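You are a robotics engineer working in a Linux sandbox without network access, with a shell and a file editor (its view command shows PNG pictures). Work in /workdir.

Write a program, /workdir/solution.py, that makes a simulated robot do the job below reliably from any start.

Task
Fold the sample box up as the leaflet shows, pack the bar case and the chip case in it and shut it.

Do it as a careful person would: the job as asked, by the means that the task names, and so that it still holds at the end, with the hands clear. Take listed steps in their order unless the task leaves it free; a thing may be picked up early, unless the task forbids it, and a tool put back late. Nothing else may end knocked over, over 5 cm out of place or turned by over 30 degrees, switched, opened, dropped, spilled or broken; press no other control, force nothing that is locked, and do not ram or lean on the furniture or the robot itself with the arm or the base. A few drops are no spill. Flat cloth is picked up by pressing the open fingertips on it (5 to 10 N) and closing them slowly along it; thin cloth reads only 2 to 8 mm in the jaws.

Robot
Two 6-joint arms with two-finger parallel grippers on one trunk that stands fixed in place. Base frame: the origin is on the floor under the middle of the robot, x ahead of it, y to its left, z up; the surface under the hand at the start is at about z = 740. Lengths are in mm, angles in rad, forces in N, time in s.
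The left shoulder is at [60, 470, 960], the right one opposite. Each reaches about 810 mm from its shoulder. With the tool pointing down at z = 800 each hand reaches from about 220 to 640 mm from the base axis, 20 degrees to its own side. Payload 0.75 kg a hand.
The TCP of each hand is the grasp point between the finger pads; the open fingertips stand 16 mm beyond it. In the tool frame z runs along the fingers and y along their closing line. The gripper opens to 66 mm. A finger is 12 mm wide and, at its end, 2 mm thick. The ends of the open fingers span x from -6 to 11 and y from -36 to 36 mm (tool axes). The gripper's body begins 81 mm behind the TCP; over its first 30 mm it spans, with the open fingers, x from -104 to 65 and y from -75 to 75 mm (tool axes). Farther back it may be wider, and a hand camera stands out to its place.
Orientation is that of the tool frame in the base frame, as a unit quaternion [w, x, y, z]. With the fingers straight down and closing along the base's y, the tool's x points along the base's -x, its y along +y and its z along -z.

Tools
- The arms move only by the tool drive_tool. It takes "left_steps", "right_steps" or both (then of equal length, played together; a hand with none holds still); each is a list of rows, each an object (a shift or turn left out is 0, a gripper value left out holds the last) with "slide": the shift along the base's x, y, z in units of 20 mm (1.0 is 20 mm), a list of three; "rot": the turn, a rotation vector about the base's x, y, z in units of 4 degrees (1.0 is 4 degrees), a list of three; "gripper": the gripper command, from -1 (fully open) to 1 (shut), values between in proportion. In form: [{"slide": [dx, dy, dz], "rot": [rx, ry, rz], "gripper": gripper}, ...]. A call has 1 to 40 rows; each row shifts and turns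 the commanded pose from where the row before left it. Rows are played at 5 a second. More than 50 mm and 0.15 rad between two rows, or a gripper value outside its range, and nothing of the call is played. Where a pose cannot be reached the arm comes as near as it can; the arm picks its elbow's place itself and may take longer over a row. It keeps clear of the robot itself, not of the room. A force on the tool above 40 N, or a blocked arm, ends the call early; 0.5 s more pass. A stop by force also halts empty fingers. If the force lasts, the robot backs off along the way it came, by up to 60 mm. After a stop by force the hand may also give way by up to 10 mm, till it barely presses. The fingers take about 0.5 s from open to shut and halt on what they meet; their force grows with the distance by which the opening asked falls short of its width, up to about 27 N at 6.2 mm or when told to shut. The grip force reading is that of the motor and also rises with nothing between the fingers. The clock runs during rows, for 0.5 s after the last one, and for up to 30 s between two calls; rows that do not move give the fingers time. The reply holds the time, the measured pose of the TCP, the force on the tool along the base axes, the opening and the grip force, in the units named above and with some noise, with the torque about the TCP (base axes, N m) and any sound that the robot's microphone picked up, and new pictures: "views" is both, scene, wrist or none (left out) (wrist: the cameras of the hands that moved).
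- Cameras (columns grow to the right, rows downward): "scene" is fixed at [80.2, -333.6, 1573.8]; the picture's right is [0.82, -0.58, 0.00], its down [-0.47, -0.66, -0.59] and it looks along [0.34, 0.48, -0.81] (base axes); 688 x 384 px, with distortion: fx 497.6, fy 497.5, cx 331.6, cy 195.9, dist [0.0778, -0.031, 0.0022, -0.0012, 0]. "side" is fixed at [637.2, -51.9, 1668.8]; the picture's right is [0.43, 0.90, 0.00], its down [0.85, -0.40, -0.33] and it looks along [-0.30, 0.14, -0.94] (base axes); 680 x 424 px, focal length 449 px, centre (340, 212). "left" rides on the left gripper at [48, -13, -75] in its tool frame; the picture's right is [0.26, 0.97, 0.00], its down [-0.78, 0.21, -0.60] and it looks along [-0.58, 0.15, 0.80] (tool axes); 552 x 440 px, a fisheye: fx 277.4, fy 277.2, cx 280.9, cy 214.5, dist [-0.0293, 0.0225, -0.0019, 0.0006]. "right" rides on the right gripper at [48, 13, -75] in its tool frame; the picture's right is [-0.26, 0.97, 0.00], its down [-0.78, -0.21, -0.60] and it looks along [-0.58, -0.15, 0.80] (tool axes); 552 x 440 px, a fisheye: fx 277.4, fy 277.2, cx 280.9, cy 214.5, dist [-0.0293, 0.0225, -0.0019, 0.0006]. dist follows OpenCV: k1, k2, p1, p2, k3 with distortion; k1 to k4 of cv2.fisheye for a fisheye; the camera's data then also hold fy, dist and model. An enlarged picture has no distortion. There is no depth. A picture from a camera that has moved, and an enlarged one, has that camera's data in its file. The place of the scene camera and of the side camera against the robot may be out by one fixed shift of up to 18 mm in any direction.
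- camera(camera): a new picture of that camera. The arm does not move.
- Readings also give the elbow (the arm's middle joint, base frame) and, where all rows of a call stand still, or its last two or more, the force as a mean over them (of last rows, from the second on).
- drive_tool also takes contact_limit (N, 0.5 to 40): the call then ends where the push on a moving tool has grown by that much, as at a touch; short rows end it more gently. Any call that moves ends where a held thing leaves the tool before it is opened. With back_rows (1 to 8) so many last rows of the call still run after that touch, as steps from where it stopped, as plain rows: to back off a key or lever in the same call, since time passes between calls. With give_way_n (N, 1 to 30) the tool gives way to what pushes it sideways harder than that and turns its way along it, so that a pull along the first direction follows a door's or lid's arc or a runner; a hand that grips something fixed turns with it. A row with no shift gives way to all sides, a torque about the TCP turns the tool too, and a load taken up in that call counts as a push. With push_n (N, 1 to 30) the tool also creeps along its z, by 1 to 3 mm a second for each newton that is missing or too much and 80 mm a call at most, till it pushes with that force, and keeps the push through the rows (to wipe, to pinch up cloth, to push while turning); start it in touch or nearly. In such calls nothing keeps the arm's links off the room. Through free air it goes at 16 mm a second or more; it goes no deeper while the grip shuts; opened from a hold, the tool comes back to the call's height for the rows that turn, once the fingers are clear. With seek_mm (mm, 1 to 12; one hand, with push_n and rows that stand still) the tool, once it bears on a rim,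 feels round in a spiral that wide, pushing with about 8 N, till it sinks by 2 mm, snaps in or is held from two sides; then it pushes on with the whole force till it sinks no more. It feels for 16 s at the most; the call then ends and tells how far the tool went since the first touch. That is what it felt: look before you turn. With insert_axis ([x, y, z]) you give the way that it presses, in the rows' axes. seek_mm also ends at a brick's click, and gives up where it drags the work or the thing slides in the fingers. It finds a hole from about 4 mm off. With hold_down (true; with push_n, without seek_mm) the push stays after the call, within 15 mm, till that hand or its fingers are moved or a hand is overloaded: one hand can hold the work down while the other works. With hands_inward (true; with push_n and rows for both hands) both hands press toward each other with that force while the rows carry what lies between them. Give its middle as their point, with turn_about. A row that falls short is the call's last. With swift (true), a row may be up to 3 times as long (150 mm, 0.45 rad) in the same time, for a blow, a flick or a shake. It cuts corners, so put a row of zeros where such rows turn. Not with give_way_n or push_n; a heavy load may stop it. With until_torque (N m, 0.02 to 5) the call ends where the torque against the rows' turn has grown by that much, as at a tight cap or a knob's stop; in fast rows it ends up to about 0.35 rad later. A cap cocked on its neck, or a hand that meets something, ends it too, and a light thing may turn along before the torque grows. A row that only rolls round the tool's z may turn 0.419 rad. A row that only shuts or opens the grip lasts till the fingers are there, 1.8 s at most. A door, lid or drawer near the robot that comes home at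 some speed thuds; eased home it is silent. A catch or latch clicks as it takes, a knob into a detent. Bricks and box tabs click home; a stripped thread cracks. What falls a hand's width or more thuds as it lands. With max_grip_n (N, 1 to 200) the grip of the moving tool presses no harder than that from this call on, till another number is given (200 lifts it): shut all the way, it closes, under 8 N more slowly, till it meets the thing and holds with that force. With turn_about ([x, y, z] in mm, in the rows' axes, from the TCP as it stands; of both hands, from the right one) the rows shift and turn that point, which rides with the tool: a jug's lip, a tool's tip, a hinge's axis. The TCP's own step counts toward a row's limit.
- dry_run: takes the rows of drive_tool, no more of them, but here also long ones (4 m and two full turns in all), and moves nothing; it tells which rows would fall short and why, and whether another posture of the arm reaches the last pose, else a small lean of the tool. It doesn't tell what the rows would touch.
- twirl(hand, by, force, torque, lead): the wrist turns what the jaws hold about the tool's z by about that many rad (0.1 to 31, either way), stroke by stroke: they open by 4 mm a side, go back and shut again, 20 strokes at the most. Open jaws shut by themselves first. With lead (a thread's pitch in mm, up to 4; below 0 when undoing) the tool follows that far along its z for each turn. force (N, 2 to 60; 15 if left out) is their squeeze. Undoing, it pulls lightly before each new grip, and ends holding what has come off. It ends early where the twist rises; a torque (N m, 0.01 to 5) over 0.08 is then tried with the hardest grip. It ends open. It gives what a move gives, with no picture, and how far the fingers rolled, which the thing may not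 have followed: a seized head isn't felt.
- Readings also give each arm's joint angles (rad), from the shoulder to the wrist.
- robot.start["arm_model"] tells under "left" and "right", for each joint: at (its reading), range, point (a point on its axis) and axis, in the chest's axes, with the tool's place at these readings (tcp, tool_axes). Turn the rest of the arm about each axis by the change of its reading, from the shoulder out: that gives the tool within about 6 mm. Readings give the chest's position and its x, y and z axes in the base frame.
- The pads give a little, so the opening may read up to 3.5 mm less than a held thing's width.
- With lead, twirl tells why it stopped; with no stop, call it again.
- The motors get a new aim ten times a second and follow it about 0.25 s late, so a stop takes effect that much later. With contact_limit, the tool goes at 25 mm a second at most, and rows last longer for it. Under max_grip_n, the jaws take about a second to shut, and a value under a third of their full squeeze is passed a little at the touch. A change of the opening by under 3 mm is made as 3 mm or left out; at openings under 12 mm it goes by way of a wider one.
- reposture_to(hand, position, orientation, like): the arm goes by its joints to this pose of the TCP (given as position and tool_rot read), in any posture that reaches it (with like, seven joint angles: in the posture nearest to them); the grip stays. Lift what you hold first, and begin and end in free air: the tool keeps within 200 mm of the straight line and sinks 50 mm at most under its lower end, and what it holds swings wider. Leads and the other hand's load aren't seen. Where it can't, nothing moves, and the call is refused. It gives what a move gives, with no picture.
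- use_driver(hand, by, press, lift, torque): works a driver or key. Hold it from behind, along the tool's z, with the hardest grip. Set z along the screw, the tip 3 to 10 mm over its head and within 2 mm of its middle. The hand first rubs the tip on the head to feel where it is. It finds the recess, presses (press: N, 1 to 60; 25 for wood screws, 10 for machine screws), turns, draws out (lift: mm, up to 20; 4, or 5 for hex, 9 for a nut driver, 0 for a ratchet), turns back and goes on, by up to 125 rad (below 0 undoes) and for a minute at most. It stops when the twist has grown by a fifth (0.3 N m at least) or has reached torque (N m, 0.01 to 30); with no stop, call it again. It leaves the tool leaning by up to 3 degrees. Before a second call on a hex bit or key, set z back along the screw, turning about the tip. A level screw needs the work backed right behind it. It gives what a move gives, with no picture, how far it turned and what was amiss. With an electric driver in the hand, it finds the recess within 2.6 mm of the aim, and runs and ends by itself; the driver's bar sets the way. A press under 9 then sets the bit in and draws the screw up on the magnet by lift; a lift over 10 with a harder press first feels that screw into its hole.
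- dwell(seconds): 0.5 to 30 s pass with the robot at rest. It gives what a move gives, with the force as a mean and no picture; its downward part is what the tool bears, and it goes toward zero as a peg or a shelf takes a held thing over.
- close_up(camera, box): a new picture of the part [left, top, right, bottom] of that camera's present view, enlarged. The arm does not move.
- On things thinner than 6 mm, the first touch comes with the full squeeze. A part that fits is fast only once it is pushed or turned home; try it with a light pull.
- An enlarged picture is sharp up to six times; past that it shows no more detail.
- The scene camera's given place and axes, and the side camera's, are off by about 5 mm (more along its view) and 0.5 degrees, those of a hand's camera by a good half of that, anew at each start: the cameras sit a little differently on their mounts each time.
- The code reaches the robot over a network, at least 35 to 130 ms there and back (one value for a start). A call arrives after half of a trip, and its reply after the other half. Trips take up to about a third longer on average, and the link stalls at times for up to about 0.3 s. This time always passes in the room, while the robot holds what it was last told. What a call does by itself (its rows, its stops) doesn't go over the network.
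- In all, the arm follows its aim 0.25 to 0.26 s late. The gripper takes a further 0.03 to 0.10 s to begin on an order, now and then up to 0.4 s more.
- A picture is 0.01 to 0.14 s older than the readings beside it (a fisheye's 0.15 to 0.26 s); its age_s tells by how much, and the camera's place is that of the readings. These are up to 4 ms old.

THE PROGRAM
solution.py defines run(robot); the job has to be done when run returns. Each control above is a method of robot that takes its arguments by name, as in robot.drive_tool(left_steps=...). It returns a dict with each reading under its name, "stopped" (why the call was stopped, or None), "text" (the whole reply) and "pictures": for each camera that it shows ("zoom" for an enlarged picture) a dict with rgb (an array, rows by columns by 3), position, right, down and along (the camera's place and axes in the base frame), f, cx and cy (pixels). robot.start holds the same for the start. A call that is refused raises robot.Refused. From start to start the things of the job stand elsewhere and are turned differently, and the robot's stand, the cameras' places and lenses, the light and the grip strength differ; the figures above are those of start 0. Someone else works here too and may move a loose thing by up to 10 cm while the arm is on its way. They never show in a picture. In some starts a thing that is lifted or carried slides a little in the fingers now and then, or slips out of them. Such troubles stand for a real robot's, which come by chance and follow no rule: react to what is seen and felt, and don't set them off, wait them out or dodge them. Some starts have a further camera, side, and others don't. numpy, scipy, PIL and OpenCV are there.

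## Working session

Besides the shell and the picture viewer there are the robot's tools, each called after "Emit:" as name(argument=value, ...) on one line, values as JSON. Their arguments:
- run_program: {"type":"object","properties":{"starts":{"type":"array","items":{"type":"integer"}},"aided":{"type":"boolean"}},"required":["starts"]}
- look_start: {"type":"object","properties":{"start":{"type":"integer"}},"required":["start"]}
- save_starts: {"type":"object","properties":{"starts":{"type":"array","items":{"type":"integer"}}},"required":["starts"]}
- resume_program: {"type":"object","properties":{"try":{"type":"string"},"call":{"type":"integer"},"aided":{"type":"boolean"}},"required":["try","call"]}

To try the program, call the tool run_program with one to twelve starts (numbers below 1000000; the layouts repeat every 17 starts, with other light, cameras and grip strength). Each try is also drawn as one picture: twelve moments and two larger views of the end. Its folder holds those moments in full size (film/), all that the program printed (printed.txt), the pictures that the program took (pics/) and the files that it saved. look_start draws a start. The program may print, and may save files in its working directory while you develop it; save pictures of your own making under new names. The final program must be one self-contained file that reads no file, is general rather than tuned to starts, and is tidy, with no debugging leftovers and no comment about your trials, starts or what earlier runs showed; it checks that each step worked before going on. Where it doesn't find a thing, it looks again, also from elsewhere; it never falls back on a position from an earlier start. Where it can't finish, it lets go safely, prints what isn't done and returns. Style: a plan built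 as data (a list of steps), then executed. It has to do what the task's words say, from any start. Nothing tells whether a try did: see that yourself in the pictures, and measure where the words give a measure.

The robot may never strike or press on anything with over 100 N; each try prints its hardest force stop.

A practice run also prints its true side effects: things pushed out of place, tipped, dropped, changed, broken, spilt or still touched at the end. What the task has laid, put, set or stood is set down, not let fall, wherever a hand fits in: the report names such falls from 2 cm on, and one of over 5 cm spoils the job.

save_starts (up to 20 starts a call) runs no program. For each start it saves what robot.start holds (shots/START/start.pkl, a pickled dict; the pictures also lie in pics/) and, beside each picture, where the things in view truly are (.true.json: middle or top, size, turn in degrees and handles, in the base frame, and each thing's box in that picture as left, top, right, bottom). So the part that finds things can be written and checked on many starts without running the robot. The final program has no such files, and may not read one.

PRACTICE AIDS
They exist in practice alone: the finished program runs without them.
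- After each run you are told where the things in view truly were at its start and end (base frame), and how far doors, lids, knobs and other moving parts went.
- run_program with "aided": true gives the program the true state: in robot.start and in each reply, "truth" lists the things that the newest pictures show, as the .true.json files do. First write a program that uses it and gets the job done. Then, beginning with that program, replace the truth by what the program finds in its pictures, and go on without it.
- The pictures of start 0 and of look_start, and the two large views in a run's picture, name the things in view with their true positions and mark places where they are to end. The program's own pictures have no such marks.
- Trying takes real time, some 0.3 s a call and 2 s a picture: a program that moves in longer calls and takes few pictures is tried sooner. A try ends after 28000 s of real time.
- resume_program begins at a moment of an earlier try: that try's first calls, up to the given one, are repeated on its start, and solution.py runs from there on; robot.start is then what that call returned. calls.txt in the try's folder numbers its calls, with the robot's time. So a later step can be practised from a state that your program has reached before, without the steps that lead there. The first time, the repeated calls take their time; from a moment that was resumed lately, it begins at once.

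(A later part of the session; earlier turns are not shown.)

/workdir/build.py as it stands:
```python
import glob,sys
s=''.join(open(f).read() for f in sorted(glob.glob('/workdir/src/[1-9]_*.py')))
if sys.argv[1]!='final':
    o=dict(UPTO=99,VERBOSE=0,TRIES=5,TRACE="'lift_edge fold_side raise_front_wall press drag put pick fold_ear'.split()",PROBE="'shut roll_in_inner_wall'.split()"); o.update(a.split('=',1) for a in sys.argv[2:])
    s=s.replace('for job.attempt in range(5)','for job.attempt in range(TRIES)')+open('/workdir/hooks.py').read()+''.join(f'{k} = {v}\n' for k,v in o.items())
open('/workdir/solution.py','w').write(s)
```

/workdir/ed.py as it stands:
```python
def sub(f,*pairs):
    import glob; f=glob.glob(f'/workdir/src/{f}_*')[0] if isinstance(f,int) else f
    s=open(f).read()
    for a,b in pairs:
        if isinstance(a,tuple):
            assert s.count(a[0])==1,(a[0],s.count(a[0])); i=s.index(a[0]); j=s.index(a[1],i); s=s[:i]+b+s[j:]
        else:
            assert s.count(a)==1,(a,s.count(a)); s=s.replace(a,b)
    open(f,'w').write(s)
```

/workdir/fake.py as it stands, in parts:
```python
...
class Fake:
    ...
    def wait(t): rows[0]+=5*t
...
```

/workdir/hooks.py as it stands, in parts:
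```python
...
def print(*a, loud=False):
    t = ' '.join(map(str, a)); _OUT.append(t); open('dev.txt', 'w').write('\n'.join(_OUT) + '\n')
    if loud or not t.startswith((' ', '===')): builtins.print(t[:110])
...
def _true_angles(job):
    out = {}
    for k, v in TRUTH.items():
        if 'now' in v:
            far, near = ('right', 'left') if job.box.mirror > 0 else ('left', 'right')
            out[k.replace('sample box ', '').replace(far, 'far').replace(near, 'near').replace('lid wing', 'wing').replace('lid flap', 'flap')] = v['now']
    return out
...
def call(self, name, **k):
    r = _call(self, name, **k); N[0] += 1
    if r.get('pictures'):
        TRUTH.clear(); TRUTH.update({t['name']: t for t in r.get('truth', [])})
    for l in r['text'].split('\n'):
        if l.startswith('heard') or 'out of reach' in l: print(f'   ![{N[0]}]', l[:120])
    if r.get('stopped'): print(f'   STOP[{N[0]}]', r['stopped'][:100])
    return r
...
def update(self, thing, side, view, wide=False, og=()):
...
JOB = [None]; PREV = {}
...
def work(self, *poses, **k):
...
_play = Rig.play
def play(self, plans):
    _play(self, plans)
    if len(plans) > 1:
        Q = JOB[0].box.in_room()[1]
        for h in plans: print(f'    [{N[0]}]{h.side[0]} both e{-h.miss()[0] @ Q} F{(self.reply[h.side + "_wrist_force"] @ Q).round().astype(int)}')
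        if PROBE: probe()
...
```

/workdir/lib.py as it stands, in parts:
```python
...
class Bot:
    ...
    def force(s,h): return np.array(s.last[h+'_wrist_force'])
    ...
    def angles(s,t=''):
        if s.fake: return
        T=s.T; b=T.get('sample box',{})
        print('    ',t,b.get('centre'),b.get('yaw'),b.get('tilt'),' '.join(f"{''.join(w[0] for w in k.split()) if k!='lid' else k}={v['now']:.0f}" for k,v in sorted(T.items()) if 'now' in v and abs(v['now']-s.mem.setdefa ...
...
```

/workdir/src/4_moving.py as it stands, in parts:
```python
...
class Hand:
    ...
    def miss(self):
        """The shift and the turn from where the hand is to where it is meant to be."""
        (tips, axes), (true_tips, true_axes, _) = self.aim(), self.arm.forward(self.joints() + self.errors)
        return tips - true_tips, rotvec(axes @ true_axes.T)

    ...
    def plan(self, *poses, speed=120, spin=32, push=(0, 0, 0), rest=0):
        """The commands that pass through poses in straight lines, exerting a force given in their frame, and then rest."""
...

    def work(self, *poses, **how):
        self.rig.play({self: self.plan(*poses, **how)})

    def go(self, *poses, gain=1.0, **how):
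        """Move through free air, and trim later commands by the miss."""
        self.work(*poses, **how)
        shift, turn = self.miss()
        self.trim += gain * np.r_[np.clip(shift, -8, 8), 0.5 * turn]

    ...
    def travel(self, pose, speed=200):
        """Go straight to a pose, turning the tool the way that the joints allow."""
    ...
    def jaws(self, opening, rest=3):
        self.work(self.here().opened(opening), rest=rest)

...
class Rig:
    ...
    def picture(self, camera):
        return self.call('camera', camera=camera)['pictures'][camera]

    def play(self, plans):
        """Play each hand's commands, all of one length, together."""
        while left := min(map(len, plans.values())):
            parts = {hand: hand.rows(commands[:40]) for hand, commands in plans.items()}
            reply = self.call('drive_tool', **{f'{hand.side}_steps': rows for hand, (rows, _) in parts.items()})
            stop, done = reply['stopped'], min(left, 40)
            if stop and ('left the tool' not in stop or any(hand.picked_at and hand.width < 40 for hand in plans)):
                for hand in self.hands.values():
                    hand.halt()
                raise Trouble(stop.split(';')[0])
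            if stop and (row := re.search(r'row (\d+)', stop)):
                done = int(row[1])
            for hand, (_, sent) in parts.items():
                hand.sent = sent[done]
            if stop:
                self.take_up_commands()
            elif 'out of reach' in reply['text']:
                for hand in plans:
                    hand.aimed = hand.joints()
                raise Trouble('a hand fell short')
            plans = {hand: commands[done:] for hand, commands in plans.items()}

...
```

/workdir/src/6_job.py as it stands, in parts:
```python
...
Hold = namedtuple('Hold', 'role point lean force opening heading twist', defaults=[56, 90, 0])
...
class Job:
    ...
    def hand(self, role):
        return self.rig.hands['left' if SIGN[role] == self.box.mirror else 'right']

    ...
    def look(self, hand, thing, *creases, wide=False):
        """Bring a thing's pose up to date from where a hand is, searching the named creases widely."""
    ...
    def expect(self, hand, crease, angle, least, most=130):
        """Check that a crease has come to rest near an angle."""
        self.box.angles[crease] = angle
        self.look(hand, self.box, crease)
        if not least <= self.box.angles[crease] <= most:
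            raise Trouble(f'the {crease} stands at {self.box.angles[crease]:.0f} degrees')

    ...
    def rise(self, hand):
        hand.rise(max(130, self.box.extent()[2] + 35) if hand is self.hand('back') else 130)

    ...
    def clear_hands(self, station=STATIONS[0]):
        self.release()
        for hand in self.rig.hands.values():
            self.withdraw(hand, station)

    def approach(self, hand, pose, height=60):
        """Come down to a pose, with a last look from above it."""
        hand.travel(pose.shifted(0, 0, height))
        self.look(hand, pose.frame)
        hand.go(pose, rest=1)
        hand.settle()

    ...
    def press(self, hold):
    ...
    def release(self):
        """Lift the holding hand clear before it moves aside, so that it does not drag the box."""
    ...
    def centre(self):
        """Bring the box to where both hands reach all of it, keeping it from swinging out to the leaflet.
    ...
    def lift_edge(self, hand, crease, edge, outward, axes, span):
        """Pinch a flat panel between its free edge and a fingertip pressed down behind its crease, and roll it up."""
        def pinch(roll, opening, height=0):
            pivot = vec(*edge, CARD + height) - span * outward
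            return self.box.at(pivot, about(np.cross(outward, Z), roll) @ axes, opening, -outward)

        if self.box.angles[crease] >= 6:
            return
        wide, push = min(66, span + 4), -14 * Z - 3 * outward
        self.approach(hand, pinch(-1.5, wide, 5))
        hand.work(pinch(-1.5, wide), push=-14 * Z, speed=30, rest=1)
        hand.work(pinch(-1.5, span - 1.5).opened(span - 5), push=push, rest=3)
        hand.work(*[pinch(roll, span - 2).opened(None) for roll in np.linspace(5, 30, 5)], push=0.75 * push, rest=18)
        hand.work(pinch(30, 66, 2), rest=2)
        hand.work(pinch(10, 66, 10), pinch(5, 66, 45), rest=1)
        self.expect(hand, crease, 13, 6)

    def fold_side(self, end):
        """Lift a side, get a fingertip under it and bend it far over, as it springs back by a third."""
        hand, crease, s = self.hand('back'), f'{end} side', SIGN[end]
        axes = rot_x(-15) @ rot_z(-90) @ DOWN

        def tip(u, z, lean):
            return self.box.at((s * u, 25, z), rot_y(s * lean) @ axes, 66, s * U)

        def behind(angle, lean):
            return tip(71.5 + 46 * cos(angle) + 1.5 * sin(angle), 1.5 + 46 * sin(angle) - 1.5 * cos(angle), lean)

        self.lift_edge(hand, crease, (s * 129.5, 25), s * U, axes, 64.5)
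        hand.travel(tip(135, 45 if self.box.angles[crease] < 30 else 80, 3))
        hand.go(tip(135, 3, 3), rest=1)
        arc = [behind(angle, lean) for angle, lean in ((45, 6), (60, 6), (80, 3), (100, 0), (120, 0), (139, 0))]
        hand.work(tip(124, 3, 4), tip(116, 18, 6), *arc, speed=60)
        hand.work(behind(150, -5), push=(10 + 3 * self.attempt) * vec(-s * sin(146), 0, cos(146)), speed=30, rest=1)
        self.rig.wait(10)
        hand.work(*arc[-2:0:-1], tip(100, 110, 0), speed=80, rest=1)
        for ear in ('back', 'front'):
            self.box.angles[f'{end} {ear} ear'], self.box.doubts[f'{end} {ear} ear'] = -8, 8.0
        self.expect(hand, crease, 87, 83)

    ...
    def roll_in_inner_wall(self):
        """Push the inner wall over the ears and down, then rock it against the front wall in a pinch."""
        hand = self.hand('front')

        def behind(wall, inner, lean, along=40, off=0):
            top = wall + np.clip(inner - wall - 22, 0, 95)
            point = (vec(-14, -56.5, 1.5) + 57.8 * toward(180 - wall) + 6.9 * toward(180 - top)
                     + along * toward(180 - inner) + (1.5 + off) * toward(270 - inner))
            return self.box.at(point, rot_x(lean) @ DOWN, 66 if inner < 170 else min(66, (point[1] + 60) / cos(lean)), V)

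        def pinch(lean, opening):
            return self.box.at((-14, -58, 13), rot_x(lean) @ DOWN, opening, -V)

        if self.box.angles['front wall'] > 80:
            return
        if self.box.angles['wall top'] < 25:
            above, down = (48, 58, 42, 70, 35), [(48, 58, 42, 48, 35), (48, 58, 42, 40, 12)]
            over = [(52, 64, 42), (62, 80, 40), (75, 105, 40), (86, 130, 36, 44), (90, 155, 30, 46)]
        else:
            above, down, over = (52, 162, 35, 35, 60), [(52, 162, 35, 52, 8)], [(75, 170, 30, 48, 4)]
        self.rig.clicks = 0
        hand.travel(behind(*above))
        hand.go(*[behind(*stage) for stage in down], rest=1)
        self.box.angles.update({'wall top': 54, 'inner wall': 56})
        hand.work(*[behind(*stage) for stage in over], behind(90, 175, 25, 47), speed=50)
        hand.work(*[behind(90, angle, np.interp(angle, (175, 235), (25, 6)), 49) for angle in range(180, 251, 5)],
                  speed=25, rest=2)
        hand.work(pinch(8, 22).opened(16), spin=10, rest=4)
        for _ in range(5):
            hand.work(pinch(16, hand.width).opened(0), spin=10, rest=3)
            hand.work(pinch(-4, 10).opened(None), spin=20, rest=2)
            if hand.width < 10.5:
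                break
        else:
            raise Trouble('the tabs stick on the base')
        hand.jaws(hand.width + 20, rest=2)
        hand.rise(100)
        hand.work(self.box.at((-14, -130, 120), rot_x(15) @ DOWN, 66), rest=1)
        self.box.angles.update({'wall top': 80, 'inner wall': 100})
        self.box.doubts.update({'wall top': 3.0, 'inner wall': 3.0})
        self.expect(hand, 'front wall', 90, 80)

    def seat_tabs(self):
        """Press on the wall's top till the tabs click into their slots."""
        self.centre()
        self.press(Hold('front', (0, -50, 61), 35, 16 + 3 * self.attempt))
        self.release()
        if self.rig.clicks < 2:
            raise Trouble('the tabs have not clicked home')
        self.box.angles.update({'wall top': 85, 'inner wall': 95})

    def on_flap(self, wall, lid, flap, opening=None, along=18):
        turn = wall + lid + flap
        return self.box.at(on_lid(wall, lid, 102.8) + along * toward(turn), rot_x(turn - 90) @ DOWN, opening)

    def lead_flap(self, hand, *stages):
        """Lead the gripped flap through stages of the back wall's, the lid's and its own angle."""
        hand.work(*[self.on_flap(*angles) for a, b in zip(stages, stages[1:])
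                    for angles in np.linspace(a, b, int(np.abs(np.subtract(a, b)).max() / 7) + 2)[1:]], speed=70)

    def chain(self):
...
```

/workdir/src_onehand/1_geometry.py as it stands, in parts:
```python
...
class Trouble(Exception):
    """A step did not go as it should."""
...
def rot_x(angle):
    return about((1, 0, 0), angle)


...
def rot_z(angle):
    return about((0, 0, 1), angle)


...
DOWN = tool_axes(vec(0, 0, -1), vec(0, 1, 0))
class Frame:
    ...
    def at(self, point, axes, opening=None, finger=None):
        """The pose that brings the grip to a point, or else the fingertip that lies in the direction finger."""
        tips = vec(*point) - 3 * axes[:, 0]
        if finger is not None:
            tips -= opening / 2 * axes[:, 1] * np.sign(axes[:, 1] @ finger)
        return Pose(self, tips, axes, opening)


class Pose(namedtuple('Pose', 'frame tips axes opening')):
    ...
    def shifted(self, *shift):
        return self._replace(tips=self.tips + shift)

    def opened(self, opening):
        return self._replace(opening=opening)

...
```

Emit:
resume_program(try="069_start55", call=349, aided=true)

```text
start 55: the program ran to its end; ended at 667 s after 29 calls; force stops 0; side effects: none; picture: runs/070_start55/film.png
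truly, at the start (base frame, mm): sample box middle [351.0, 203.0, 741.0], turned 45.0 degrees; bar case middle [333.0, -92.0, 748.0], turned 66.0 degrees; sample box inside top [350.0, 204.0, 743.0], turned 45.0 degrees; chip case middle [450.0, -86.0, 748.0], turned 143.0 degrees; sample box front wall middle [412.0, 142.0, 741.0], turned to -0.0 degrees (shut 90.0, open 0.0); sample box right side middle [423.0, 274.0, 741.0], turned to -0.0 degrees (shut 90.0, open 0.0); sample box wall top middle [435.0, 119.0, 741.0], turned to -0.0 degrees (shut 90.0, open 0.0); sample box back wall middle [291.0, 263.0, 741.0], turned to -0.0 degrees (shut 90.0, open 0.0); sample box left side middle [280.0, 132.0, 741.0], turned to -0.0 degrees (shut 90.0, open 0.0); sample box right front ear middle [481.0, 215.0, 741.0], turned to -0.0 degrees (shut 90.0, open 0.0); sample box left front ear middle [338.0, 73.0, 741.0], turned to -0.0 degrees (shut 90.0, open 0.0); sample box inner wall middle [457.0, 96.0, 741.0], turned to -0.0 degrees (shut 90.0, open 0.0); sample box right back ear middle [364.0, 332.0, 741.0], turned to 0.0 degrees (shut 90.0, open 0.0); sample box left back ear middle [222.0, 190.0, 741.0], turned to 0.0 degrees (shut 90.0, open 0.0); sample box lid middle [234.0, 320.0, 741.0], turned to -0.0 degrees (shut 90.0, open 0.0); sample box right lid wing middle [294.0, 384.0, 741.0], turned to 0.0 degrees (shut 90.0, open 0.0)
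truly, at the end (base frame, mm): sample box middle [368.0, -4.0, 742.0], turned 1.0 degrees; bar case middle [287.0, -367.0, 748.0], turned 90.0 degrees; sample box inside top [368.0, -3.0, 743.0], turned 1.0 degrees; chip case middle [454.0, -368.0, 748.0], turned 90.0 degrees; sample box wall top middle [369.0, -58.0, 801.0], turned to 69.8 degrees (shut 90.0, open 0.0); sample box inner wall middle [369.0, -54.0, 773.0], turned to 108.3 degrees (shut 90.0, open 0.0); sample box front wall middle [369.0, -61.0, 771.0], turned to 89.8 degrees (shut 90.0, open 0.0); sample box left side middle [297.0, -5.0, 771.0], turned to 89.7 degrees (shut 90.0, open 0.0); sample box right side middle [440.0, -3.0, 771.0], turned to 88.9 degrees (shut 90.0, open 0.0); sample box right back ear middle [410.0, 49.0, 771.0], turned to 90.9 degrees (shut 90.0, open 0.0); sample box left back ear middle [325.0, 48.0, 771.0], turned to 90.8 degrees (shut 90.0, open 0.0); sample box back wall middle [367.0, 81.0, 742.0], turned to -0.3 degrees (shut 90.0, open 0.0); sample box lid flap middle [364.0, 238.0, 742.0], turned to 0.1 degrees (shut 90.0, open 0.0); sample box lid middle [366.0, 162.0, 741.0], turned to 0.2 degrees (shut 90.0, open 0.0); sample box right lid wing middle [453.0, 166.0, 742.0], turned to 0.3 degrees (shut 90.0, open 0.0); sample box left lid wing middle [278.0, 163.0, 742.0], turned to 0.2 degrees (shut 90.0, open 0.0)
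truly, parts that move: sample box front wall turns from 90 (shut) to 0 (open) degrees: -0 at the start, -2.5 to 90.5 on the way, 89.8 at the end; sample box right side turns from 90 (shut) to 0 (open) degrees: -0 at the start, -0 to 143.4 on the way, 88.9 at the end; sample box wall top turns from 90 (shut) to 0 (open) degrees: -0 at the start, -0.9 to 96.8 on the way, 69.8 at the end; sample box back wall turns from 90 (shut) to 0 (open) degrees: -0 at the start, -0.5 to 1.5 on the way, -0.3 at the end; sample box left side turns from 90 (shut) to 0 (open) degrees: -0 at the start, -0 to 148.8 on the way, 89.7 at the end; sample box right front ear turns from 90 (shut) to 0 (open) degrees: -0 at the start, -14.3 to 153.3 on the way, 89.6 at the end; sample box left front ear turns from 90 (shut) to 0 (open) degrees: -0 at the start, -28.2 to 153.1 on the way, 89.6 at the end; sample box inner wall turns from 90 (shut) to 0 (open) degrees: -0 at the start, -0 to 110.3 on the way, 108.3 at the end
seat the tabs: the tabs have not clicked home
Not done: seat the tabs
```

```bash
cd /workdir; cat runs/070*/dev.txt | cut -c1-170
```

```text
      down w30.0/0.0 Fz2.3 e[-0.1  1.7 -1.1] box 362 8 742 1.0 0 fbe=91 ffe=90 fs=88 fw=90 iw=109 nbe=91 nfe=90 ns=90 wt=70
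           [89.8, 69.6, 108.6]
      shut w8.4/20.3 Fz0.0 e[-0.3  0.3 -2. ] box 363 9 742 0.0 0 iw=110
           [90.0, 69.8, 110.3]
      bear w8.4/19.5 Fz6.5 e[-0.1  0.1  0.7] box 363 9 741 0.0 0 
           [90.0, 70.7, 109.4]
      relax w8.4/19.6 Fz-0.1 e[-0.1 -0.1 -1.7] box 362 9 742 0.0 0 wt=71
           [89.9, 71.2, 108.9]
      open w30.5/0.0 Fz-2.8 e[0.8 1.9 2.1] box 362 9 742 0.0 0 iw=109
           [89.8, 69.7, 108.7]
    [365]l withdraw:5 e[ 7.3 -6.5  8.9] F[ 6 -5  1] w66.0/0.0
  [368]l sam 185/0 mv[ 5.1 -3.5  0.4] d[ 0.3  1.  -0.8] wt=80/70 iw=100/109 fbe=95/91
    [376]r press:7 e[-4.9 -2.7 -1.9] F[-1  1 19] w55.9/0.1
seat the tabs: the tabs have not clicked home
Not done: seat the tabs
```

```bash
cd /workdir; ls runs/069_start55/pics | awk '{printf "%s ", $0}' | sed 's/\.json//g' | cut -c1-1500; echo; cat rv.py; cat top.py | head -30
```

```text
000_left 000_left.png 000_right 000_right.png 000_scene 000_scene.png 000_side 000_side.png 004_scene 004_scene.png 005_right 005_right.png 006_left 006_left.png 007_side 007_side.png 009_left 009_left.png 012_left 012_left.png 014_left 014_left.png 018_right 018_right.png 020_right 020_right.png 023_right 023_right.png 025_scene 025_scene.png 026_right 026_right.png 027_left 027_left.png 028_side 028_side.png 031_right 031_right.png 037_right 037_right.png 048_right 048_right.png 052_right 052_right.png 057_right 057_right.png 068_right 068_right.png 073_left 073_left.png 074_right 074_right.png 077_left 077_left.png 089_left 089_left.png 090_right 090_right.png 093_left 093_left.png 101_right 101_right.png 116_left 116_left.png 117_right 117_right.png 119_right 119_right.png 131_left 131_left.png 132_right 132_right.png 134_left 134_left.png 141_right 141_right.png 155_left 155_left.png 156_right 156_right.png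 159_right 159_right.png 168_left 168_left.png 169_right 169_right.png 172_left 172_left.png 174_left 174_left.png 176_left 176_left.png 179_left 179_left.png 181_left 181_left.png 184_right 184_right.png 187_right 187_right.png 189_right 189_right.png 191_right 191_right.png 194_right 194_right.png 197_left 197_left.png 198_right 198_right.png 200_right 200_right.png 208_left 208_left.png 217_left 217_left.png 225_left 225_left.png 232_left 232_left.png 233_right 233_right.png 236_right 236_right.png 246_left 246_left.png 247_right 247_right.png 249_left 249_left.png 

# replay logged fits: python3 rv.py run n n ... ; draws to a.png
import glob,pickle,sys,json
exec(''.join(open(f).read() for f in sorted(glob.glob('/workdir/src/[123]_*.py'))))
from dev import load
from tv import sheet
np.set_printoptions(precision=1,suppress=True,linewidth=200)
def things(): return {'sample box':sample_box(),'bar case':case('bar case',95,50,BLUE),'chip case':case('chip case',80,52,RED)}
_L={}
def logs(run):
    if run not in _L: _L[run]=pickle.load(open(f'/workdir/runs/{run}/log.pkl','rb'))
    return _L[run]
def picfile(run,n):
    fs=[f[:-4] for f in sorted(glob.glob(f'/workdir/runs/{run}/pics/*.png')) if '/000_' not in f]; cs=[int(x.split()[0]) for x in open(f'/workdir/runs/{run}/calls.txt') if x.split()[-1]=='camera']
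    return fs[cs.index(n)-len(cs)]
def setup(run,l):
    L,M=logs(run); side=l['side']; shot=load(picfile(run,l['n']))
    t=things()[l['name']]; t.pose=l['pose'].copy(); t.mirror=l['mirror']; t.angles=dict(l['angles']); t.doubts=dict(l['doubts'])
    arm=Arm(M['arm_model'][side],vec(*M['chest position'])); v=View(shot,l['white']); told,seat=l['told'],l['seat']
    axes=Rotation.from_matrix(v.axes@told[1].T).as_matrix(); q=arm.solve(v.eye-axes@told[0],axes)+l['errors']
    def cam(e):
        p,R,_=arm.forward(q+e); return p+R@seat[0],R@seat[1]
    k=list(things()).index(l['name']); ch=np.r_[np.arange(3)+12+3*k,np.arange(6)+6*(side=='right')]
    prior=l['cov'][np.ix_(ch,ch)]+np.diag([0]*3+[.003**2]*6); v.eye,v.axes=cam(0)
    return t,v,cam,prior
def show(t,v,r,scale=1):
    pl=t.placed(t.pose+r.change[:3],r.angles); seen,px,n,outer=visible_edges(t,v,pl); off,found=outline_offsets(t,v,px,n,3); ev=v.evidence(t.paint)
    i,o=sample(ev,px+n*vec(-5,5)[:,None,None]); im=v.shot['rgb'].copy(); e=np.dstack([np.uint8(ev*110+120)]*3)
    for m in (im,e):
        for p,ou,f,a,b in zip(px,outer,found,i,o):
            cv2.circle(m,tuple(np.int32(p*16)),20,(0,255,255) if not ou else (0,255,0) if f else (255,0,0) if a<-.5 else (255,0,255) if b>.5 else (0,0,255),-1,shift=4)
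    return im,e
if __name__=='__main__':
    ims=[]
    for a in sys.argv[1:]:
        if 'start' in a: run=a; continue
        l=[l for l in logs(run)[0] if l['n']==int(a)][0]; t,v,cam,prior=setup(run,l); r=fit(t,v,cam,prior,np.zeros(3),{}); print(run,a,r.found,r.against,r.change[:3],{k:round(x) for k,x in r.angles.items()})
        ims+=show(t,v,r)
    sheet(ims,4,scale=.8)
from dev import *
import sys
ims=[]
for n in map(int,sys.argv[1:]):
    import glob
    f=f'shots/{n}/pics/'+sorted(x.split('/')[-1] for x in glob.glob(f'shots/{n}/pics/*scene.png'))[0][:-4]
    c=load(f); im=rect(c,(0,0),0,0,800,-450,500,2.5,740).copy()
    for x in range(100,800,100): cv2.line(im,(int(x/2.5),0),(int(x/2.5),6),(255,0,0),1); cv2.line(im,(int(x/2.5),374),(int(x/2.5),380),(255,0,0),1)
    for y in range(-400,500,100): cv2.line(im,(0,int((500-y)/2.5)),(6,int((500-y)/2.5)),(255,0,0),1)
    cv2.circle(im,(int(378/2.5),200),3,(0,255,0),-1); cv2.putText(im,str(n),(5,20),0,.6,(255,255,0),2); ims.append(im)
while len(ims)%5: ims.append(ims[0]*0)
Image.fromarray(np.vstack([np.hstack(ims[i:i+5]) for i in range(0,len(ims),5)])).save('a.png')
```

```bash
cd /workdir; cat > exp.py <<'E'
def experiment(self):
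    from PIL import Image
    self.release(); hand = self.hand('back')
    hand.travel(self.box.at((38,0,130), rot_z(-90)@DOWN, 66))
    hand.go(self.box.at((38,-15,30), rot_z(-90)@DOWN, 50),rest=2)
    self.rig.wait(1)
    Image.fromarray(self.rig.picture(hand.side)['rgb']).save('e0.png')
    r=self.rig.call('close_up',camera=hand.side,box=[200,130,400,290])
    Image.fromarray(r['pictures']['zoom']['rgb']).save('e1.png')
    hand.rise(130)
experiment(JOB[0])
E
python3 build.py dev TRIES=1 UPTO=13 "PROBE=[]" "BEFORE='exec(open(\"/workdir/exp.py\").read(),globals())'"
```

```text
(no output)
```

Emit:
resume_program(try="069_start55", call=349, aided=true)

```text
start 55: the program ran to its end; ended at 646 s after 9 calls; force stops 0; side effects: none; picture: runs/071_start55/film.png
truly, at the start (base frame, mm): sample box middle [351.0, 203.0, 741.0], turned 45.0 degrees; bar case middle [333.0, -92.0, 748.0], turned 66.0 degrees; sample box inside top [350.0, 204.0, 743.0], turned 45.0 degrees; chip case middle [450.0, -86.0, 748.0], turned 143.0 degrees; sample box front wall middle [412.0, 142.0, 741.0], turned to -0.0 degrees (shut 90.0, open 0.0); sample box right side middle [423.0, 274.0, 741.0], turned to -0.0 degrees (shut 90.0, open 0.0); sample box wall top middle [435.0, 119.0, 741.0], turned to -0.0 degrees (shut 90.0, open 0.0); sample box back wall middle [291.0, 263.0, 741.0], turned to -0.0 degrees (shut 90.0, open 0.0); sample box left side middle [280.0, 132.0, 741.0], turned to -0.0 degrees (shut 90.0, open 0.0); sample box right front ear middle [481.0, 215.0, 741.0], turned to -0.0 degrees (shut 90.0, open 0.0); sample box left front ear middle [338.0, 73.0, 741.0], turned to -0.0 degrees (shut 90.0, open 0.0); sample box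 inner wall middle [457.0, 96.0, 741.0], turned to -0.0 degrees (shut 90.0, open 0.0); sample box right back ear middle [364.0, 332.0, 741.0], turned to 0.0 degrees (shut 90.0, open 0.0); sample box left back ear middle [222.0, 190.0, 741.0], turned to 0.0 degrees (shut 90.0, open 0.0); sample box lid middle [234.0, 320.0, 741.0], turned to -0.0 degrees (shut 90.0, open 0.0); sample box right lid wing middle [294.0, 384.0, 741.0], turned to 0.0 degrees (shut 90.0, open 0.0)
truly, at the end (base frame, mm): sample box middle [368.0, -3.0, 741.0], turned 2.0 degrees; bar case middle [287.0, -367.0, 748.0], turned 90.0 degrees; sample box inside top [368.0, -2.0, 743.0], turned 2.0 degrees; chip case middle [454.0, -368.0, 748.0], turned 90.0 degrees; sample box wall top middle [370.0, -57.0, 801.0], turned to 69.6 degrees (shut 90.0, open 0.0); sample box front wall middle [370.0, -60.0, 771.0], turned to 89.8 degrees (shut 90.0, open 0.0); sample box inner wall middle [370.0, -53.0, 773.0], turned to 108.7 degrees (shut 90.0, open 0.0); sample box right side middle [441.0, -1.0, 771.0], turned to 88.6 degrees (shut 90.0, open 0.0); sample box left front ear middle [328.0, -58.0, 771.0], turned to 89.6 degrees (shut 90.0, open 0.0); sample box right back ear middle [410.0, 50.0, 771.0], turned to 91.1 degrees (shut 90.0, open 0.0); sample box right front ear middle [413.0, -56.0, 771.0], turned to 89.6 degrees (shut 90.0, open 0.0); sample box left back ear middle [325.0, 48.0, 771.0], turned to 90.9 degrees (shut 90.0, open 0.0); sample box left side middle [297.0, -6.0, 771.0], turned to 89.8 degrees (shut 90.0, open 0.0); sample box back wall middle [366.0, 82.0, 741.0], turned to 0.0 degrees (shut 90.0, open 0.0); sample box lid middle [363.0, 163.0, 742.0], turned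 to 0.0 degrees (shut 90.0, open 0.0); sample box right lid wing middle [450.0, 168.0, 742.0], turned to 0.3 degrees (shut 90.0, open 0.0)
truly, parts that move: sample box front wall turns from 90 (shut) to 0 (open) degrees: -0 at the start, -0 to 89.8 on the way, 89.8 at the end; sample box right side turns from 90 (shut) to 0 (open) degrees: -0 at the start, -0 to 88.6 on the way, 88.6 at the end; sample box wall top turns from 90 (shut) to 0 (open) degrees: -0 at the start, -0 to 69.6 on the way, 69.6 at the end; sample box back wall turns from 90 (shut) to 0 (open) degrees: -0 at the start, -0 to 0.2 on the way, 0 at the end; sample box left side turns from 90 (shut) to 0 (open) degrees: -0 at the start, -0 to 89.8 on the way, 89.8 at the end; sample box right front ear turns from 90 (shut) to 0 (open) degrees: -0 at the start, -0 to 89.6 on the way, 89.6 at the end; sample box left front ear turns from 90 (shut) to 0 (open) degrees: -0 at the start, -0 to 89.6 on the way, 89.6 at the end; sample box inner wall turns from 90 (shut) to 0 (open) degrees: -0 at the start, -0 to 108.8 on the way, 108.7 at the end
```

```bash
cd /workdir; python3 -c "
from PIL import Image
a=Image.open('runs/071_start55/e0.png');b=Image.open('runs/071_start55/e1.png');print(b.size)
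im=Image.new('RGB',(a.width+b.width,max(a.height,b.height)));im.paste(a,(0,0));im.paste(b,(a.width,0));im.save('a.png')"
```

```text
(552, 552)
```

View /workdir/a.png

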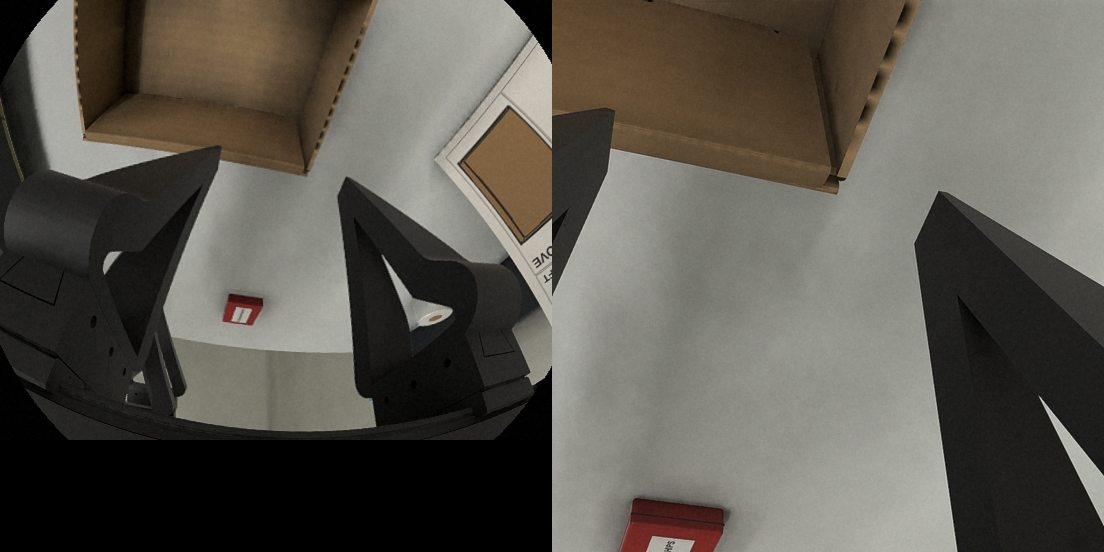

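```bash
cd /workdir; cat runs/071_start55/dev.txt; tail -10 runs/071_start55/calls.txt; ls runs/071_start55/pics; cat runs/071_start55/pics/*left.json | tail -30 | tr -d ' \n' | cut -c1-600
```

```text
    [350]l release:5 e[ 5.9 -8.1  9.4] F[-4  4 -2] w1.9/19.9
    [354]l experiment:4 e[ 17.1 -19.1  77.4] F[ 1  7 34] w49.7/0.0
    [358]l experiment:9 e[-6.9  9.9  0.6] F[-2  7  3] w49.7/0.2
349 629.2 s dwell
350 630.3 s drive_tool
351 631.4 s drive_tool
352 632.8 s drive_tool
353 640.2 s drive_tool
354 642.2 s drive_tool
355 643.7 s dwell
356 643.8 s camera
357 644.0 s close_up
358 645.8 s drive_tool
402_left.json
402_left.png
403_zoom.json
403_zoom.png
{"position":[399.3,30.6,930.7],"right":[0.9573,0.2893,0.0049],"down":[0.2003,-0.6748,0.7102],"along":[0.2088,-0.6789,-0.704],"f":277.4,"cx":280.9,"cy":214.5,"fy":277.2,"dist":[-0.0293,0.0225,-0.0019,0.0006],"model":"fisheye","age_s":0.249}
```

```bash
cd /workdir; sed -i 's/self.release(); hand/self.clear_hands(); hand/; s/box=\[200,130,400,290\]/box=[190,100,390,300]/; s/(38,-15,30)/(25,-5,25)/' exp.py
```

```text
(no output)
```

Emit:
resume_program(try="069_start55", call=349, aided=true)

```text
start 55: the program ran to its end; ended at 652 s after 12 calls; force stops 0; side effects: none; picture: runs/072_start55/film.png
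truly, at the start (base frame, mm): sample box middle [351.0, 203.0, 741.0], turned 45.0 degrees; bar case middle [333.0, -92.0, 748.0], turned 66.0 degrees; sample box inside top [350.0, 204.0, 743.0], turned 45.0 degrees; chip case middle [450.0, -86.0, 748.0], turned 143.0 degrees; sample box front wall middle [412.0, 142.0, 741.0], turned to -0.0 degrees (shut 90.0, open 0.0); sample box right side middle [423.0, 274.0, 741.0], turned to -0.0 degrees (shut 90.0, open 0.0); sample box wall top middle [435.0, 119.0, 741.0], turned to -0.0 degrees (shut 90.0, open 0.0); sample box back wall middle [291.0, 263.0, 741.0], turned to -0.0 degrees (shut 90.0, open 0.0); sample box left side middle [280.0, 132.0, 741.0], turned to -0.0 degrees (shut 90.0, open 0.0); sample box right front ear middle [481.0, 215.0, 741.0], turned to -0.0 degrees (shut 90.0, open 0.0); sample box left front ear middle [338.0, 73.0, 741.0], turned to -0.0 degrees (shut 90.0, open 0.0); sample box inner wall middle [457.0, 96.0, 741.0], turned to -0.0 degrees (shut 90.0, open 0.0); sample box right back ear middle [364.0, 332.0, 741.0], turned to 0.0 degrees (shut 90.0, open 0.0); sample box left back ear middle [222.0, 190.0, 741.0], turned to 0.0 degrees (shut 90.0, open 0.0); sample box lid middle [234.0, 320.0, 741.0], turned to -0.0 degrees (shut 90.0, open 0.0); sample box right lid wing middle [294.0, 384.0, 741.0], turned to 0.0 degrees (shut 90.0, open 0.0)
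truly, at the end (base frame, mm): sample box middle [368.0, -4.0, 742.0], turned 2.0 degrees; bar case middle [287.0, -367.0, 748.0], turned 90.0 degrees; sample box inside top [368.0, -2.0, 743.0], turned 2.0 degrees; chip case middle [454.0, -368.0, 748.0], turned 90.0 degrees; sample box wall top middle [370.0, -57.0, 801.0], turned to 69.6 degrees (shut 90.0, open 0.0); sample box inner wall middle [369.0, -53.0, 773.0], turned to 108.7 degrees (shut 90.0, open 0.0); sample box right side middle [440.0, -2.0, 771.0], turned to 88.7 degrees (shut 90.0, open 0.0); sample box right back ear middle [410.0, 50.0, 771.0], turned to 91.0 degrees (shut 90.0, open 0.0); sample box right front ear middle [412.0, -56.0, 771.0], turned to 89.6 degrees (shut 90.0, open 0.0); sample box front wall middle [370.0, -60.0, 771.0], turned to 89.8 degrees (shut 90.0, open 0.0); sample box left back ear middle [325.0, 48.0, 771.0], turned to 90.9 degrees (shut 90.0, open 0.0); sample box left front ear middle [327.0, -58.0, 771.0], turned to 89.6 degrees (shut 90.0, open 0.0); sample box left side middle [297.0, -5.0, 771.0], turned to 89.8 degrees (shut 90.0, open 0.0); sample box back wall middle [366.0, 82.0, 742.0], turned to -0.1 degrees (shut 90.0, open 0.0); sample box lid middle [364.0, 163.0, 742.0], turned to -0.0 degrees (shut 90.0, open 0.0); sample box right lid wing middle [451.0, 168.0, 742.0], turned to 0.3 degrees (shut 90.0, open 0.0)
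truly, parts that move: sample box front wall turns from 90 (shut) to 0 (open) degrees: -0 at the start, -0 to 89.8 on the way, 89.8 at the end; sample box right side turns from 90 (shut) to 0 (open) degrees: -0 at the start, -0 to 88.7 on the way, 88.7 at the end; sample box wall top turns from 90 (shut) to 0 (open) degrees: -0 at the start, -0 to 69.6 on the way, 69.6 at the end; sample box back wall turns from 90 (shut) to 0 (open) degrees: -0 at the start, -0.1 to 0.3 on the way, -0.1 at the end; sample box left side turns from 90 (shut) to 0 (open) degrees: -0 at the start, -0 to 89.8 on the way, 89.8 at the end; sample box right front ear turns from 90 (shut) to 0 (open) degrees: -0 at the start, -0 to 89.6 on the way, 89.6 at the end; sample box left front ear turns from 90 (shut) to 0 (open) degrees: -0 at the start, -0 to 89.6 on the way, 89.6 at the end; sample box inner wall turns from 90 (shut) to 0 (open) degrees: -0 at the start, -0 to 108.8 on the way, 108.7 at the end
```

```bash
cd /workdir; python3 -c "
from PIL import Image
a=Image.open('runs/072_start55/e0.png');b=Image.open('runs/072_start55/e1.png');print(b.size)
im=Image.new('RGB',(a.width+b.width,max(a.height,b.height)));im.paste(a,(0,0));im.paste(b,(a.width,0));im.point(lambda x:min(255,x*1.6)).save('a.png')"
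```

```text
(552, 552)
```

View /workdir/a.png

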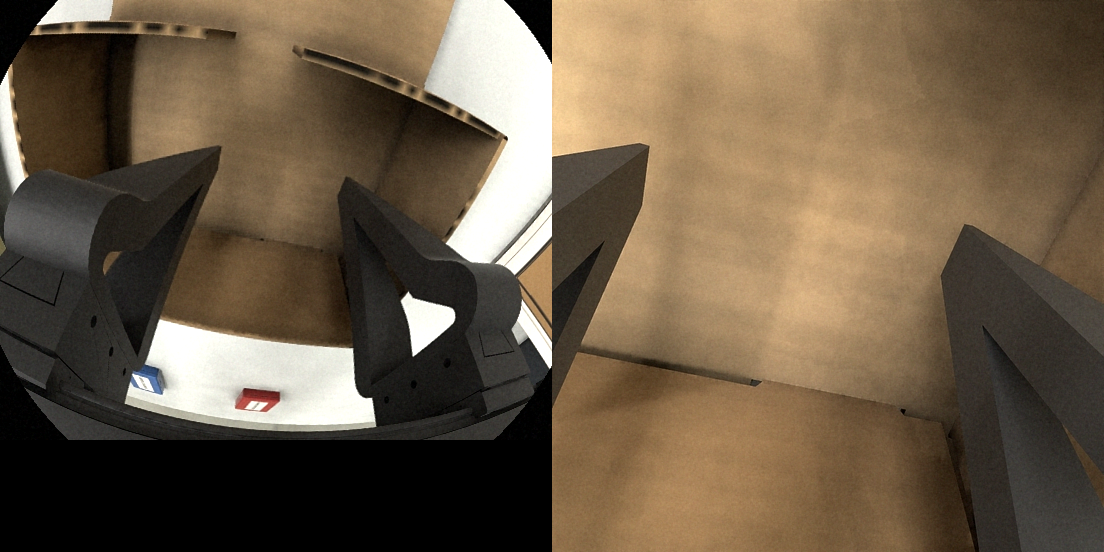

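```bash
cd /workdir; cat > exp.py <<'E'
def experiment(self):
    self.clear_hands(); hand = self.hand('front')
    def pinch(lean, opening,u=-14): return self.box.at((u, -58, 13), rot_x(lean) @ DOWN, opening, -V)
    def P(tag):
        self.rig.picture('side'); ta=_true_angles(self); print('   ',f'{tag} w{hand.width}/{self.rig.reply[hand.side+"_grip_force"]} Fz{self.rig.reply[hand.side+"_wrist_force"][2]} e{-hand.miss()[0]}',[ta.get(k) for k in ('front wall','wall top','inner wall')])
    for h in self.rig.hands.values(): self.look(h,self.box,wide=True)
    for v in (-48,-45.5):
        self.press(Hold('front', (0, v, 63), 35, 22)); P(f'press {v}'); self.release(); P('off')
    hand.travel(pinch(0, 30).shifted(0,-10,80)); self.look(hand,self.box); hand.go(pinch(0,30).shifted(0,-10,0),rest=1); P('down')
    hand.work(pinch(0,9).opened(0),rest=4); P('shut')
    hand.work(pinch(0,9).opened(None).shifted(0,0,-3),push=-22*Z,rest=3); P('bear')
    hand.work(pinch(0,9).opened(6).shifted(0,0,-3),push=-10*Z,rest=5); P('bear light')
    hand.jaws(30); P('open')
    hand.rise(120)
experiment(JOB[0])
E
```

```text
(no output)
```

Emit:
resume_program(try="069_start55", call=349, aided=true)

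```text
start 55: the program ran to its end; ended at 679 s after 43 calls; force stops 0; side effects: none; picture: runs/073_start55/film.png
truly, at the start (base frame, mm): sample box middle [351.0, 203.0, 741.0], turned 45.0 degrees; bar case middle [333.0, -92.0, 748.0], turned 66.0 degrees; sample box inside top [350.0, 204.0, 743.0], turned 45.0 degrees; chip case middle [450.0, -86.0, 748.0], turned 143.0 degrees; sample box front wall middle [412.0, 142.0, 741.0], turned to -0.0 degrees (shut 90.0, open 0.0); sample box right side middle [423.0, 274.0, 741.0], turned to -0.0 degrees (shut 90.0, open 0.0); sample box wall top middle [435.0, 119.0, 741.0], turned to -0.0 degrees (shut 90.0, open 0.0); sample box back wall middle [291.0, 263.0, 741.0], turned to -0.0 degrees (shut 90.0, open 0.0); sample box left side middle [280.0, 132.0, 741.0], turned to -0.0 degrees (shut 90.0, open 0.0); sample box right front ear middle [481.0, 215.0, 741.0], turned to -0.0 degrees (shut 90.0, open 0.0); sample box left front ear middle [338.0, 73.0, 741.0], turned to -0.0 degrees (shut 90.0, open 0.0); sample box inner wall middle [457.0, 96.0, 741.0], turned to -0.0 degrees (shut 90.0, open 0.0); sample box right back ear middle [364.0, 332.0, 741.0], turned to 0.0 degrees (shut 90.0, open 0.0); sample box left back ear middle [222.0, 190.0, 741.0], turned to 0.0 degrees (shut 90.0, open 0.0); sample box lid middle [234.0, 320.0, 741.0], turned to -0.0 degrees (shut 90.0, open 0.0); sample box right lid wing middle [294.0, 384.0, 741.0], turned to 0.0 degrees (shut 90.0, open 0.0)
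truly, at the end (base frame, mm): sample box middle [372.0, -8.0, 742.0], turned 2.0 degrees; bar case middle [287.0, -367.0, 748.0], turned 90.0 degrees; sample box inside top [372.0, -6.0, 743.0], turned 2.0 degrees; chip case middle [454.0, -368.0, 748.0], turned 90.0 degrees; sample box wall top middle [373.0, -62.0, 800.0], turned to 80.4 degrees (shut 90.0, open 0.0); sample box inner wall middle [373.0, -58.0, 772.0], turned to 98.7 degrees (shut 90.0, open 0.0); sample box front wall middle [373.0, -65.0, 771.0], turned to 89.6 degrees (shut 90.0, open 0.0); sample box left front ear middle [331.0, -63.0, 771.0], turned to 89.6 degrees (shut 90.0, open 0.0); sample box left side middle [300.0, -10.0, 771.0], turned to 89.3 degrees (shut 90.0, open 0.0); sample box right side middle [444.0, -6.0, 771.0], turned to 88.7 degrees (shut 90.0, open 0.0); sample box left back ear middle [328.0, 44.0, 771.0], turned to 90.6 degrees (shut 90.0, open 0.0); sample box right back ear middle [413.0, 46.0, 771.0], turned to 90.8 degrees (shut 90.0, open 0.0); sample box back wall middle [370.0, 78.0, 742.0], turned to -0.3 degrees (shut 90.0, open 0.0); sample box lid flap middle [365.0, 234.0, 742.0], turned to 0.2 degrees (shut 90.0, open 0.0); sample box lid middle [367.0, 158.0, 742.0], turned to 0.0 degrees (shut 90.0, open 0.0); sample box left lid wing middle [280.0, 158.0, 742.0], turned to 0.2 degrees (shut 90.0, open 0.0)
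truly, parts that move: sample box front wall turns from 90 (shut) to 0 (open) degrees: -0 at the start, -0 to 90 on the way, 89.6 at the end; sample box right side turns from 90 (shut) to 0 (open) degrees: -0 at the start, -0 to 88.7 on the way, 88.7 at the end; sample box wall top turns from 90 (shut) to 0 (open) degrees: -0 at the start, -0 to 80.8 on the way, 80.4 at the end; sample box back wall turns from 90 (shut) to 0 (open) degrees: -0 at the start, -0.4 to 0.4 on the way, -0.3 at the end; sample box left side turns from 90 (shut) to 0 (open) degrees: -0 at the start, -0 to 89.8 on the way, 89.3 at the end; sample box right front ear turns from 90 (shut) to 0 (open) degrees: -0 at the start, -0 to 89.6 on the way, 89.6 at the end; sample box left front ear turns from 90 (shut) to 0 (open) degrees: -0 at the start, -0 to 89.6 on the way, 89.6 at the end; sample box inner wall turns from 90 (shut) to 0 (open) degrees: -0 at the start, -0 to 109.6 on the way, 98.7 at the end
```

```bash
cd /workdir; cat runs/073*/dev.txt | cut -c1-170
```

```text
    [353]l withdraw:5 e[ 6.6 -7.5  9.5] F[ 6 -4  0] w65.8/0.1
  [356]l sam 184/0 mv[ 6.5 -6.8  0.5] d[ 1.8  1.8 -0.7] wt=80/70 iw=100/109 fbe=95/91
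    [364]r press:7 e[-4.9 -4.5 -4. ] F[ 2  1 22] w55.9/0.1
    press -48 w55.9/0.1 Fz22.3 e[-4.8 -4.6 -4. ] [89.8, 70.2, 108.1]
    off w55.9/0.1 Fz-5.7 e[ 1.6  1.9 -0.6] [89.8, 69.8, 108.4]
    [375]r press:7 e[-4.  -3.9 -3.1] F[-6 -4 22] w55.9/0.0
    press -45.5 w55.9/0.0 Fz21.8 e[-4.  -4.  -3.1] [89.8, 70.2, 108.0]
    off w55.9/0.1 Fz-5.7 e[-0.1  0.3  0.9] [89.8, 69.8, 108.3]
    down w30.0/0.1 Fz3.6 e[-3.3  0.8  0.5] [89.8, 69.8, 108.3]
    shut w8.4/20.6 Fz1.3 e[ 1.2  0.6 -1.1] [90.0, 70.5, 109.6]
   ![386] heard: click, click
    bear w8.4/19.9 Fz17.2 e[1.4 0.5 0.5] [89.7, 80.8, 99.6]
    bear light w8.9/8.5 Fz9.9 e[1.1 0.5 0.2] [89.7, 80.8, 99.6]
    open w29.8/0.1 Fz2.0 e[ 0.8 -0.6 -1.3] [89.6, 80.4, 98.7]
```

```bash
cd /workdir
cat > t.py <<'E'
from ed import sub
sub(4,
("""    def work(self, *poses, **how):
        self.rig.play({self: self.plan(*poses, **how)})""","""    def work(self, *poses, squeeze=200, **how):
        self.rig.play({self: self.plan(*poses, **how)}, squeeze)"""),
('''    def play(self, plans):
        """Play each hand's commands, all of one length, together."""''','''    def play(self, plans, squeeze=200):
        """Play each hand's commands, all of one length, together, with a limit on the grip's force."""'''),
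("""            reply = self.call('drive_tool', **{f'{hand.side}_steps': rows for hand, (rows, _) in parts.items()})
""","""            steps = {f'{hand.side}_steps': rows for hand, (rows, _) in parts.items()}
            reply = self.call('drive_tool', max_grip_n=squeeze, **steps)
"""))
sub(6,
("""        hand.work(pinch(-1.5, span - 1.5).opened(span - 5), push=push, rest=3)
        hand.work(*[pinch(roll, span - 2).opened(None) for roll in np.linspace(5, 30, 5)], push=0.75 * push, rest=18)
""","""        hand.work(pinch(-1.5, span - 1.5).opened(span - 12), push=push, squeeze=10, rest=4)
        hand.work(*[pinch(roll, span - 2).opened(None) for roll in np.linspace(5, 30, 5)],
                  push=0.75 * push, squeeze=10, rest=18)
"""),
("s * U, axes, 64.5)","s * U, axes, 62.5)"),
("""        def pinch(lean, opening):
            return self.box.at((-14, -58, 13), rot_x(lean) @ DOWN, opening, -V)

""",""),
(("        if self.box.angles['wall top'] < 25:\n","    def on_flap("),'''        self.rig.clicks = 0
        if self.box.angles['wall top'] + self.box.angles['inner wall'] < 70:
            hand.travel(behind(48, 58, 42, 70, 35))
            hand.go(behind(48, 58, 42, 48, 35), behind(48, 58, 42, 40, 12), rest=1)
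            over = [(52, 64, 42), (62, 80, 40), (75, 105, 40), (86, 130, 36, 44), (90, 155, 30, 46)]
        else:
            hand.travel(self.astride_front(50, 66).shifted(0, -57, 100))
            hand.go(self.astride_front(50, 66).shifted(0, -57, 15), rest=1)
            over = []
        self.box.angles.update({'wall top': 54, 'inner wall': 56})
        hand.work(*[behind(*stage) for stage in over], behind(90, 175, 25, 47), speed=50)
        hand.work(*[behind(90, angle, np.interp(angle, (175, 235), (25, 6)), 49) for angle in range(180, 251, 5)],
                  speed=25, rest=2)
        hand.work(self.astride_front(8, 22).opened(16), spin=10, rest=4)
        self.drive_in_tabs(hand)
        hand.work(self.box.at((-14, -130, 120), rot_x(15) @ DOWN, 66), rest=1)
        self.box.angles.update({'wall top': 80, 'inner wall': 100})
        self.box.doubts.update({'wall top': 3.0, 'inner wall': 3.0})
        self.expect(hand, 'front wall', 90, 80)

    def astride_front(self, lean, opening):
        return self.box.at((-14, -58, 13), rot_x(lean) @ DOWN, opening, -V)

    def drive_in_tabs(self, hand):
        """Rock the inner wall against the front wall in a pinch, and bear down once its tabs are over their slots."""
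        for _ in range(5):
            hand.work(self.astride_front(16, hand.width).opened(0), spin=10, rest=3)
            hand.work(self.astride_front(-4, 10).opened(None), spin=20, rest=2)
            if hand.width < 10.5:
                break
        else:
            raise Trouble('the tabs stick on the base')
        hand.work(self.astride_front(-1, 9).opened(None).shifted(0, 0, -3), push=-22 * Z, rest=3)
        hand.work(self.astride_front(-1, 9).opened(None))
        hand.jaws(hand.width + 20, rest=2)
        hand.rise(100)

    def seat_tabs(self):
        """Press on the wall's top, so that the tabs go fully home."""
        self.centre()
        if self.attempt and self.rig.clicks < 2:
            self.approach(self.hand('front'), self.astride_front(0, 30).shifted(0, -10, 0), 80)
            self.hand('front').work(self.astride_front(8, 16), rest=1)
            self.drive_in_tabs(self.hand('front'))
        self.press(Hold('front', (0, -49, 61), 35, 18))
        self.release()
        if self.rig.clicks < 2:
            raise Trouble('the tabs have not clicked home')
        self.box.angles.update({'wall top': 85, 'inner wall': 95})

'''),
('"""Push the inner wall over the ears and down, then rock it against the front wall in a pinch."""','"""Push the inner wall over the ears and down; one that has sprung out again is already bent over."""'))
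E
python3 t.py; sed -i 's/def play(self, plans):/def play(self, plans, *a):/; s/    _play(self, plans)$/    _play(self, plans, *a)/' hooks.py; grep -n "def on_flap" -B3 -A2 src/6_job.py
python3 build.py dev TRIES=3 UPTO=14 "PROBE=[]" "TRACE='lift_edge drive_in_tabs'.split()"; grep "===" runs/069_start60/dev.txt | tail -3
```

```text
361-            raise Trouble('the tabs have not clicked home')
362-        self.box.angles.update({'wall top': 85, 'inner wall': 95})
363-
364:    def on_flap(self, wall, lid, flap, opening=None, along=18):
365-        turn = wall + lid + flap
366-        return self.box.at(on_lid(wall, lid, 102.8) + along * toward(turn), rot_x(turn - 90) @ DOWN, opening)
=== 10 fold in the far front ear | call 311 t 557
=== 11 fold in the near front ear | call 325 t 590
=== 12 raise the front wall | call 354 t 636
```

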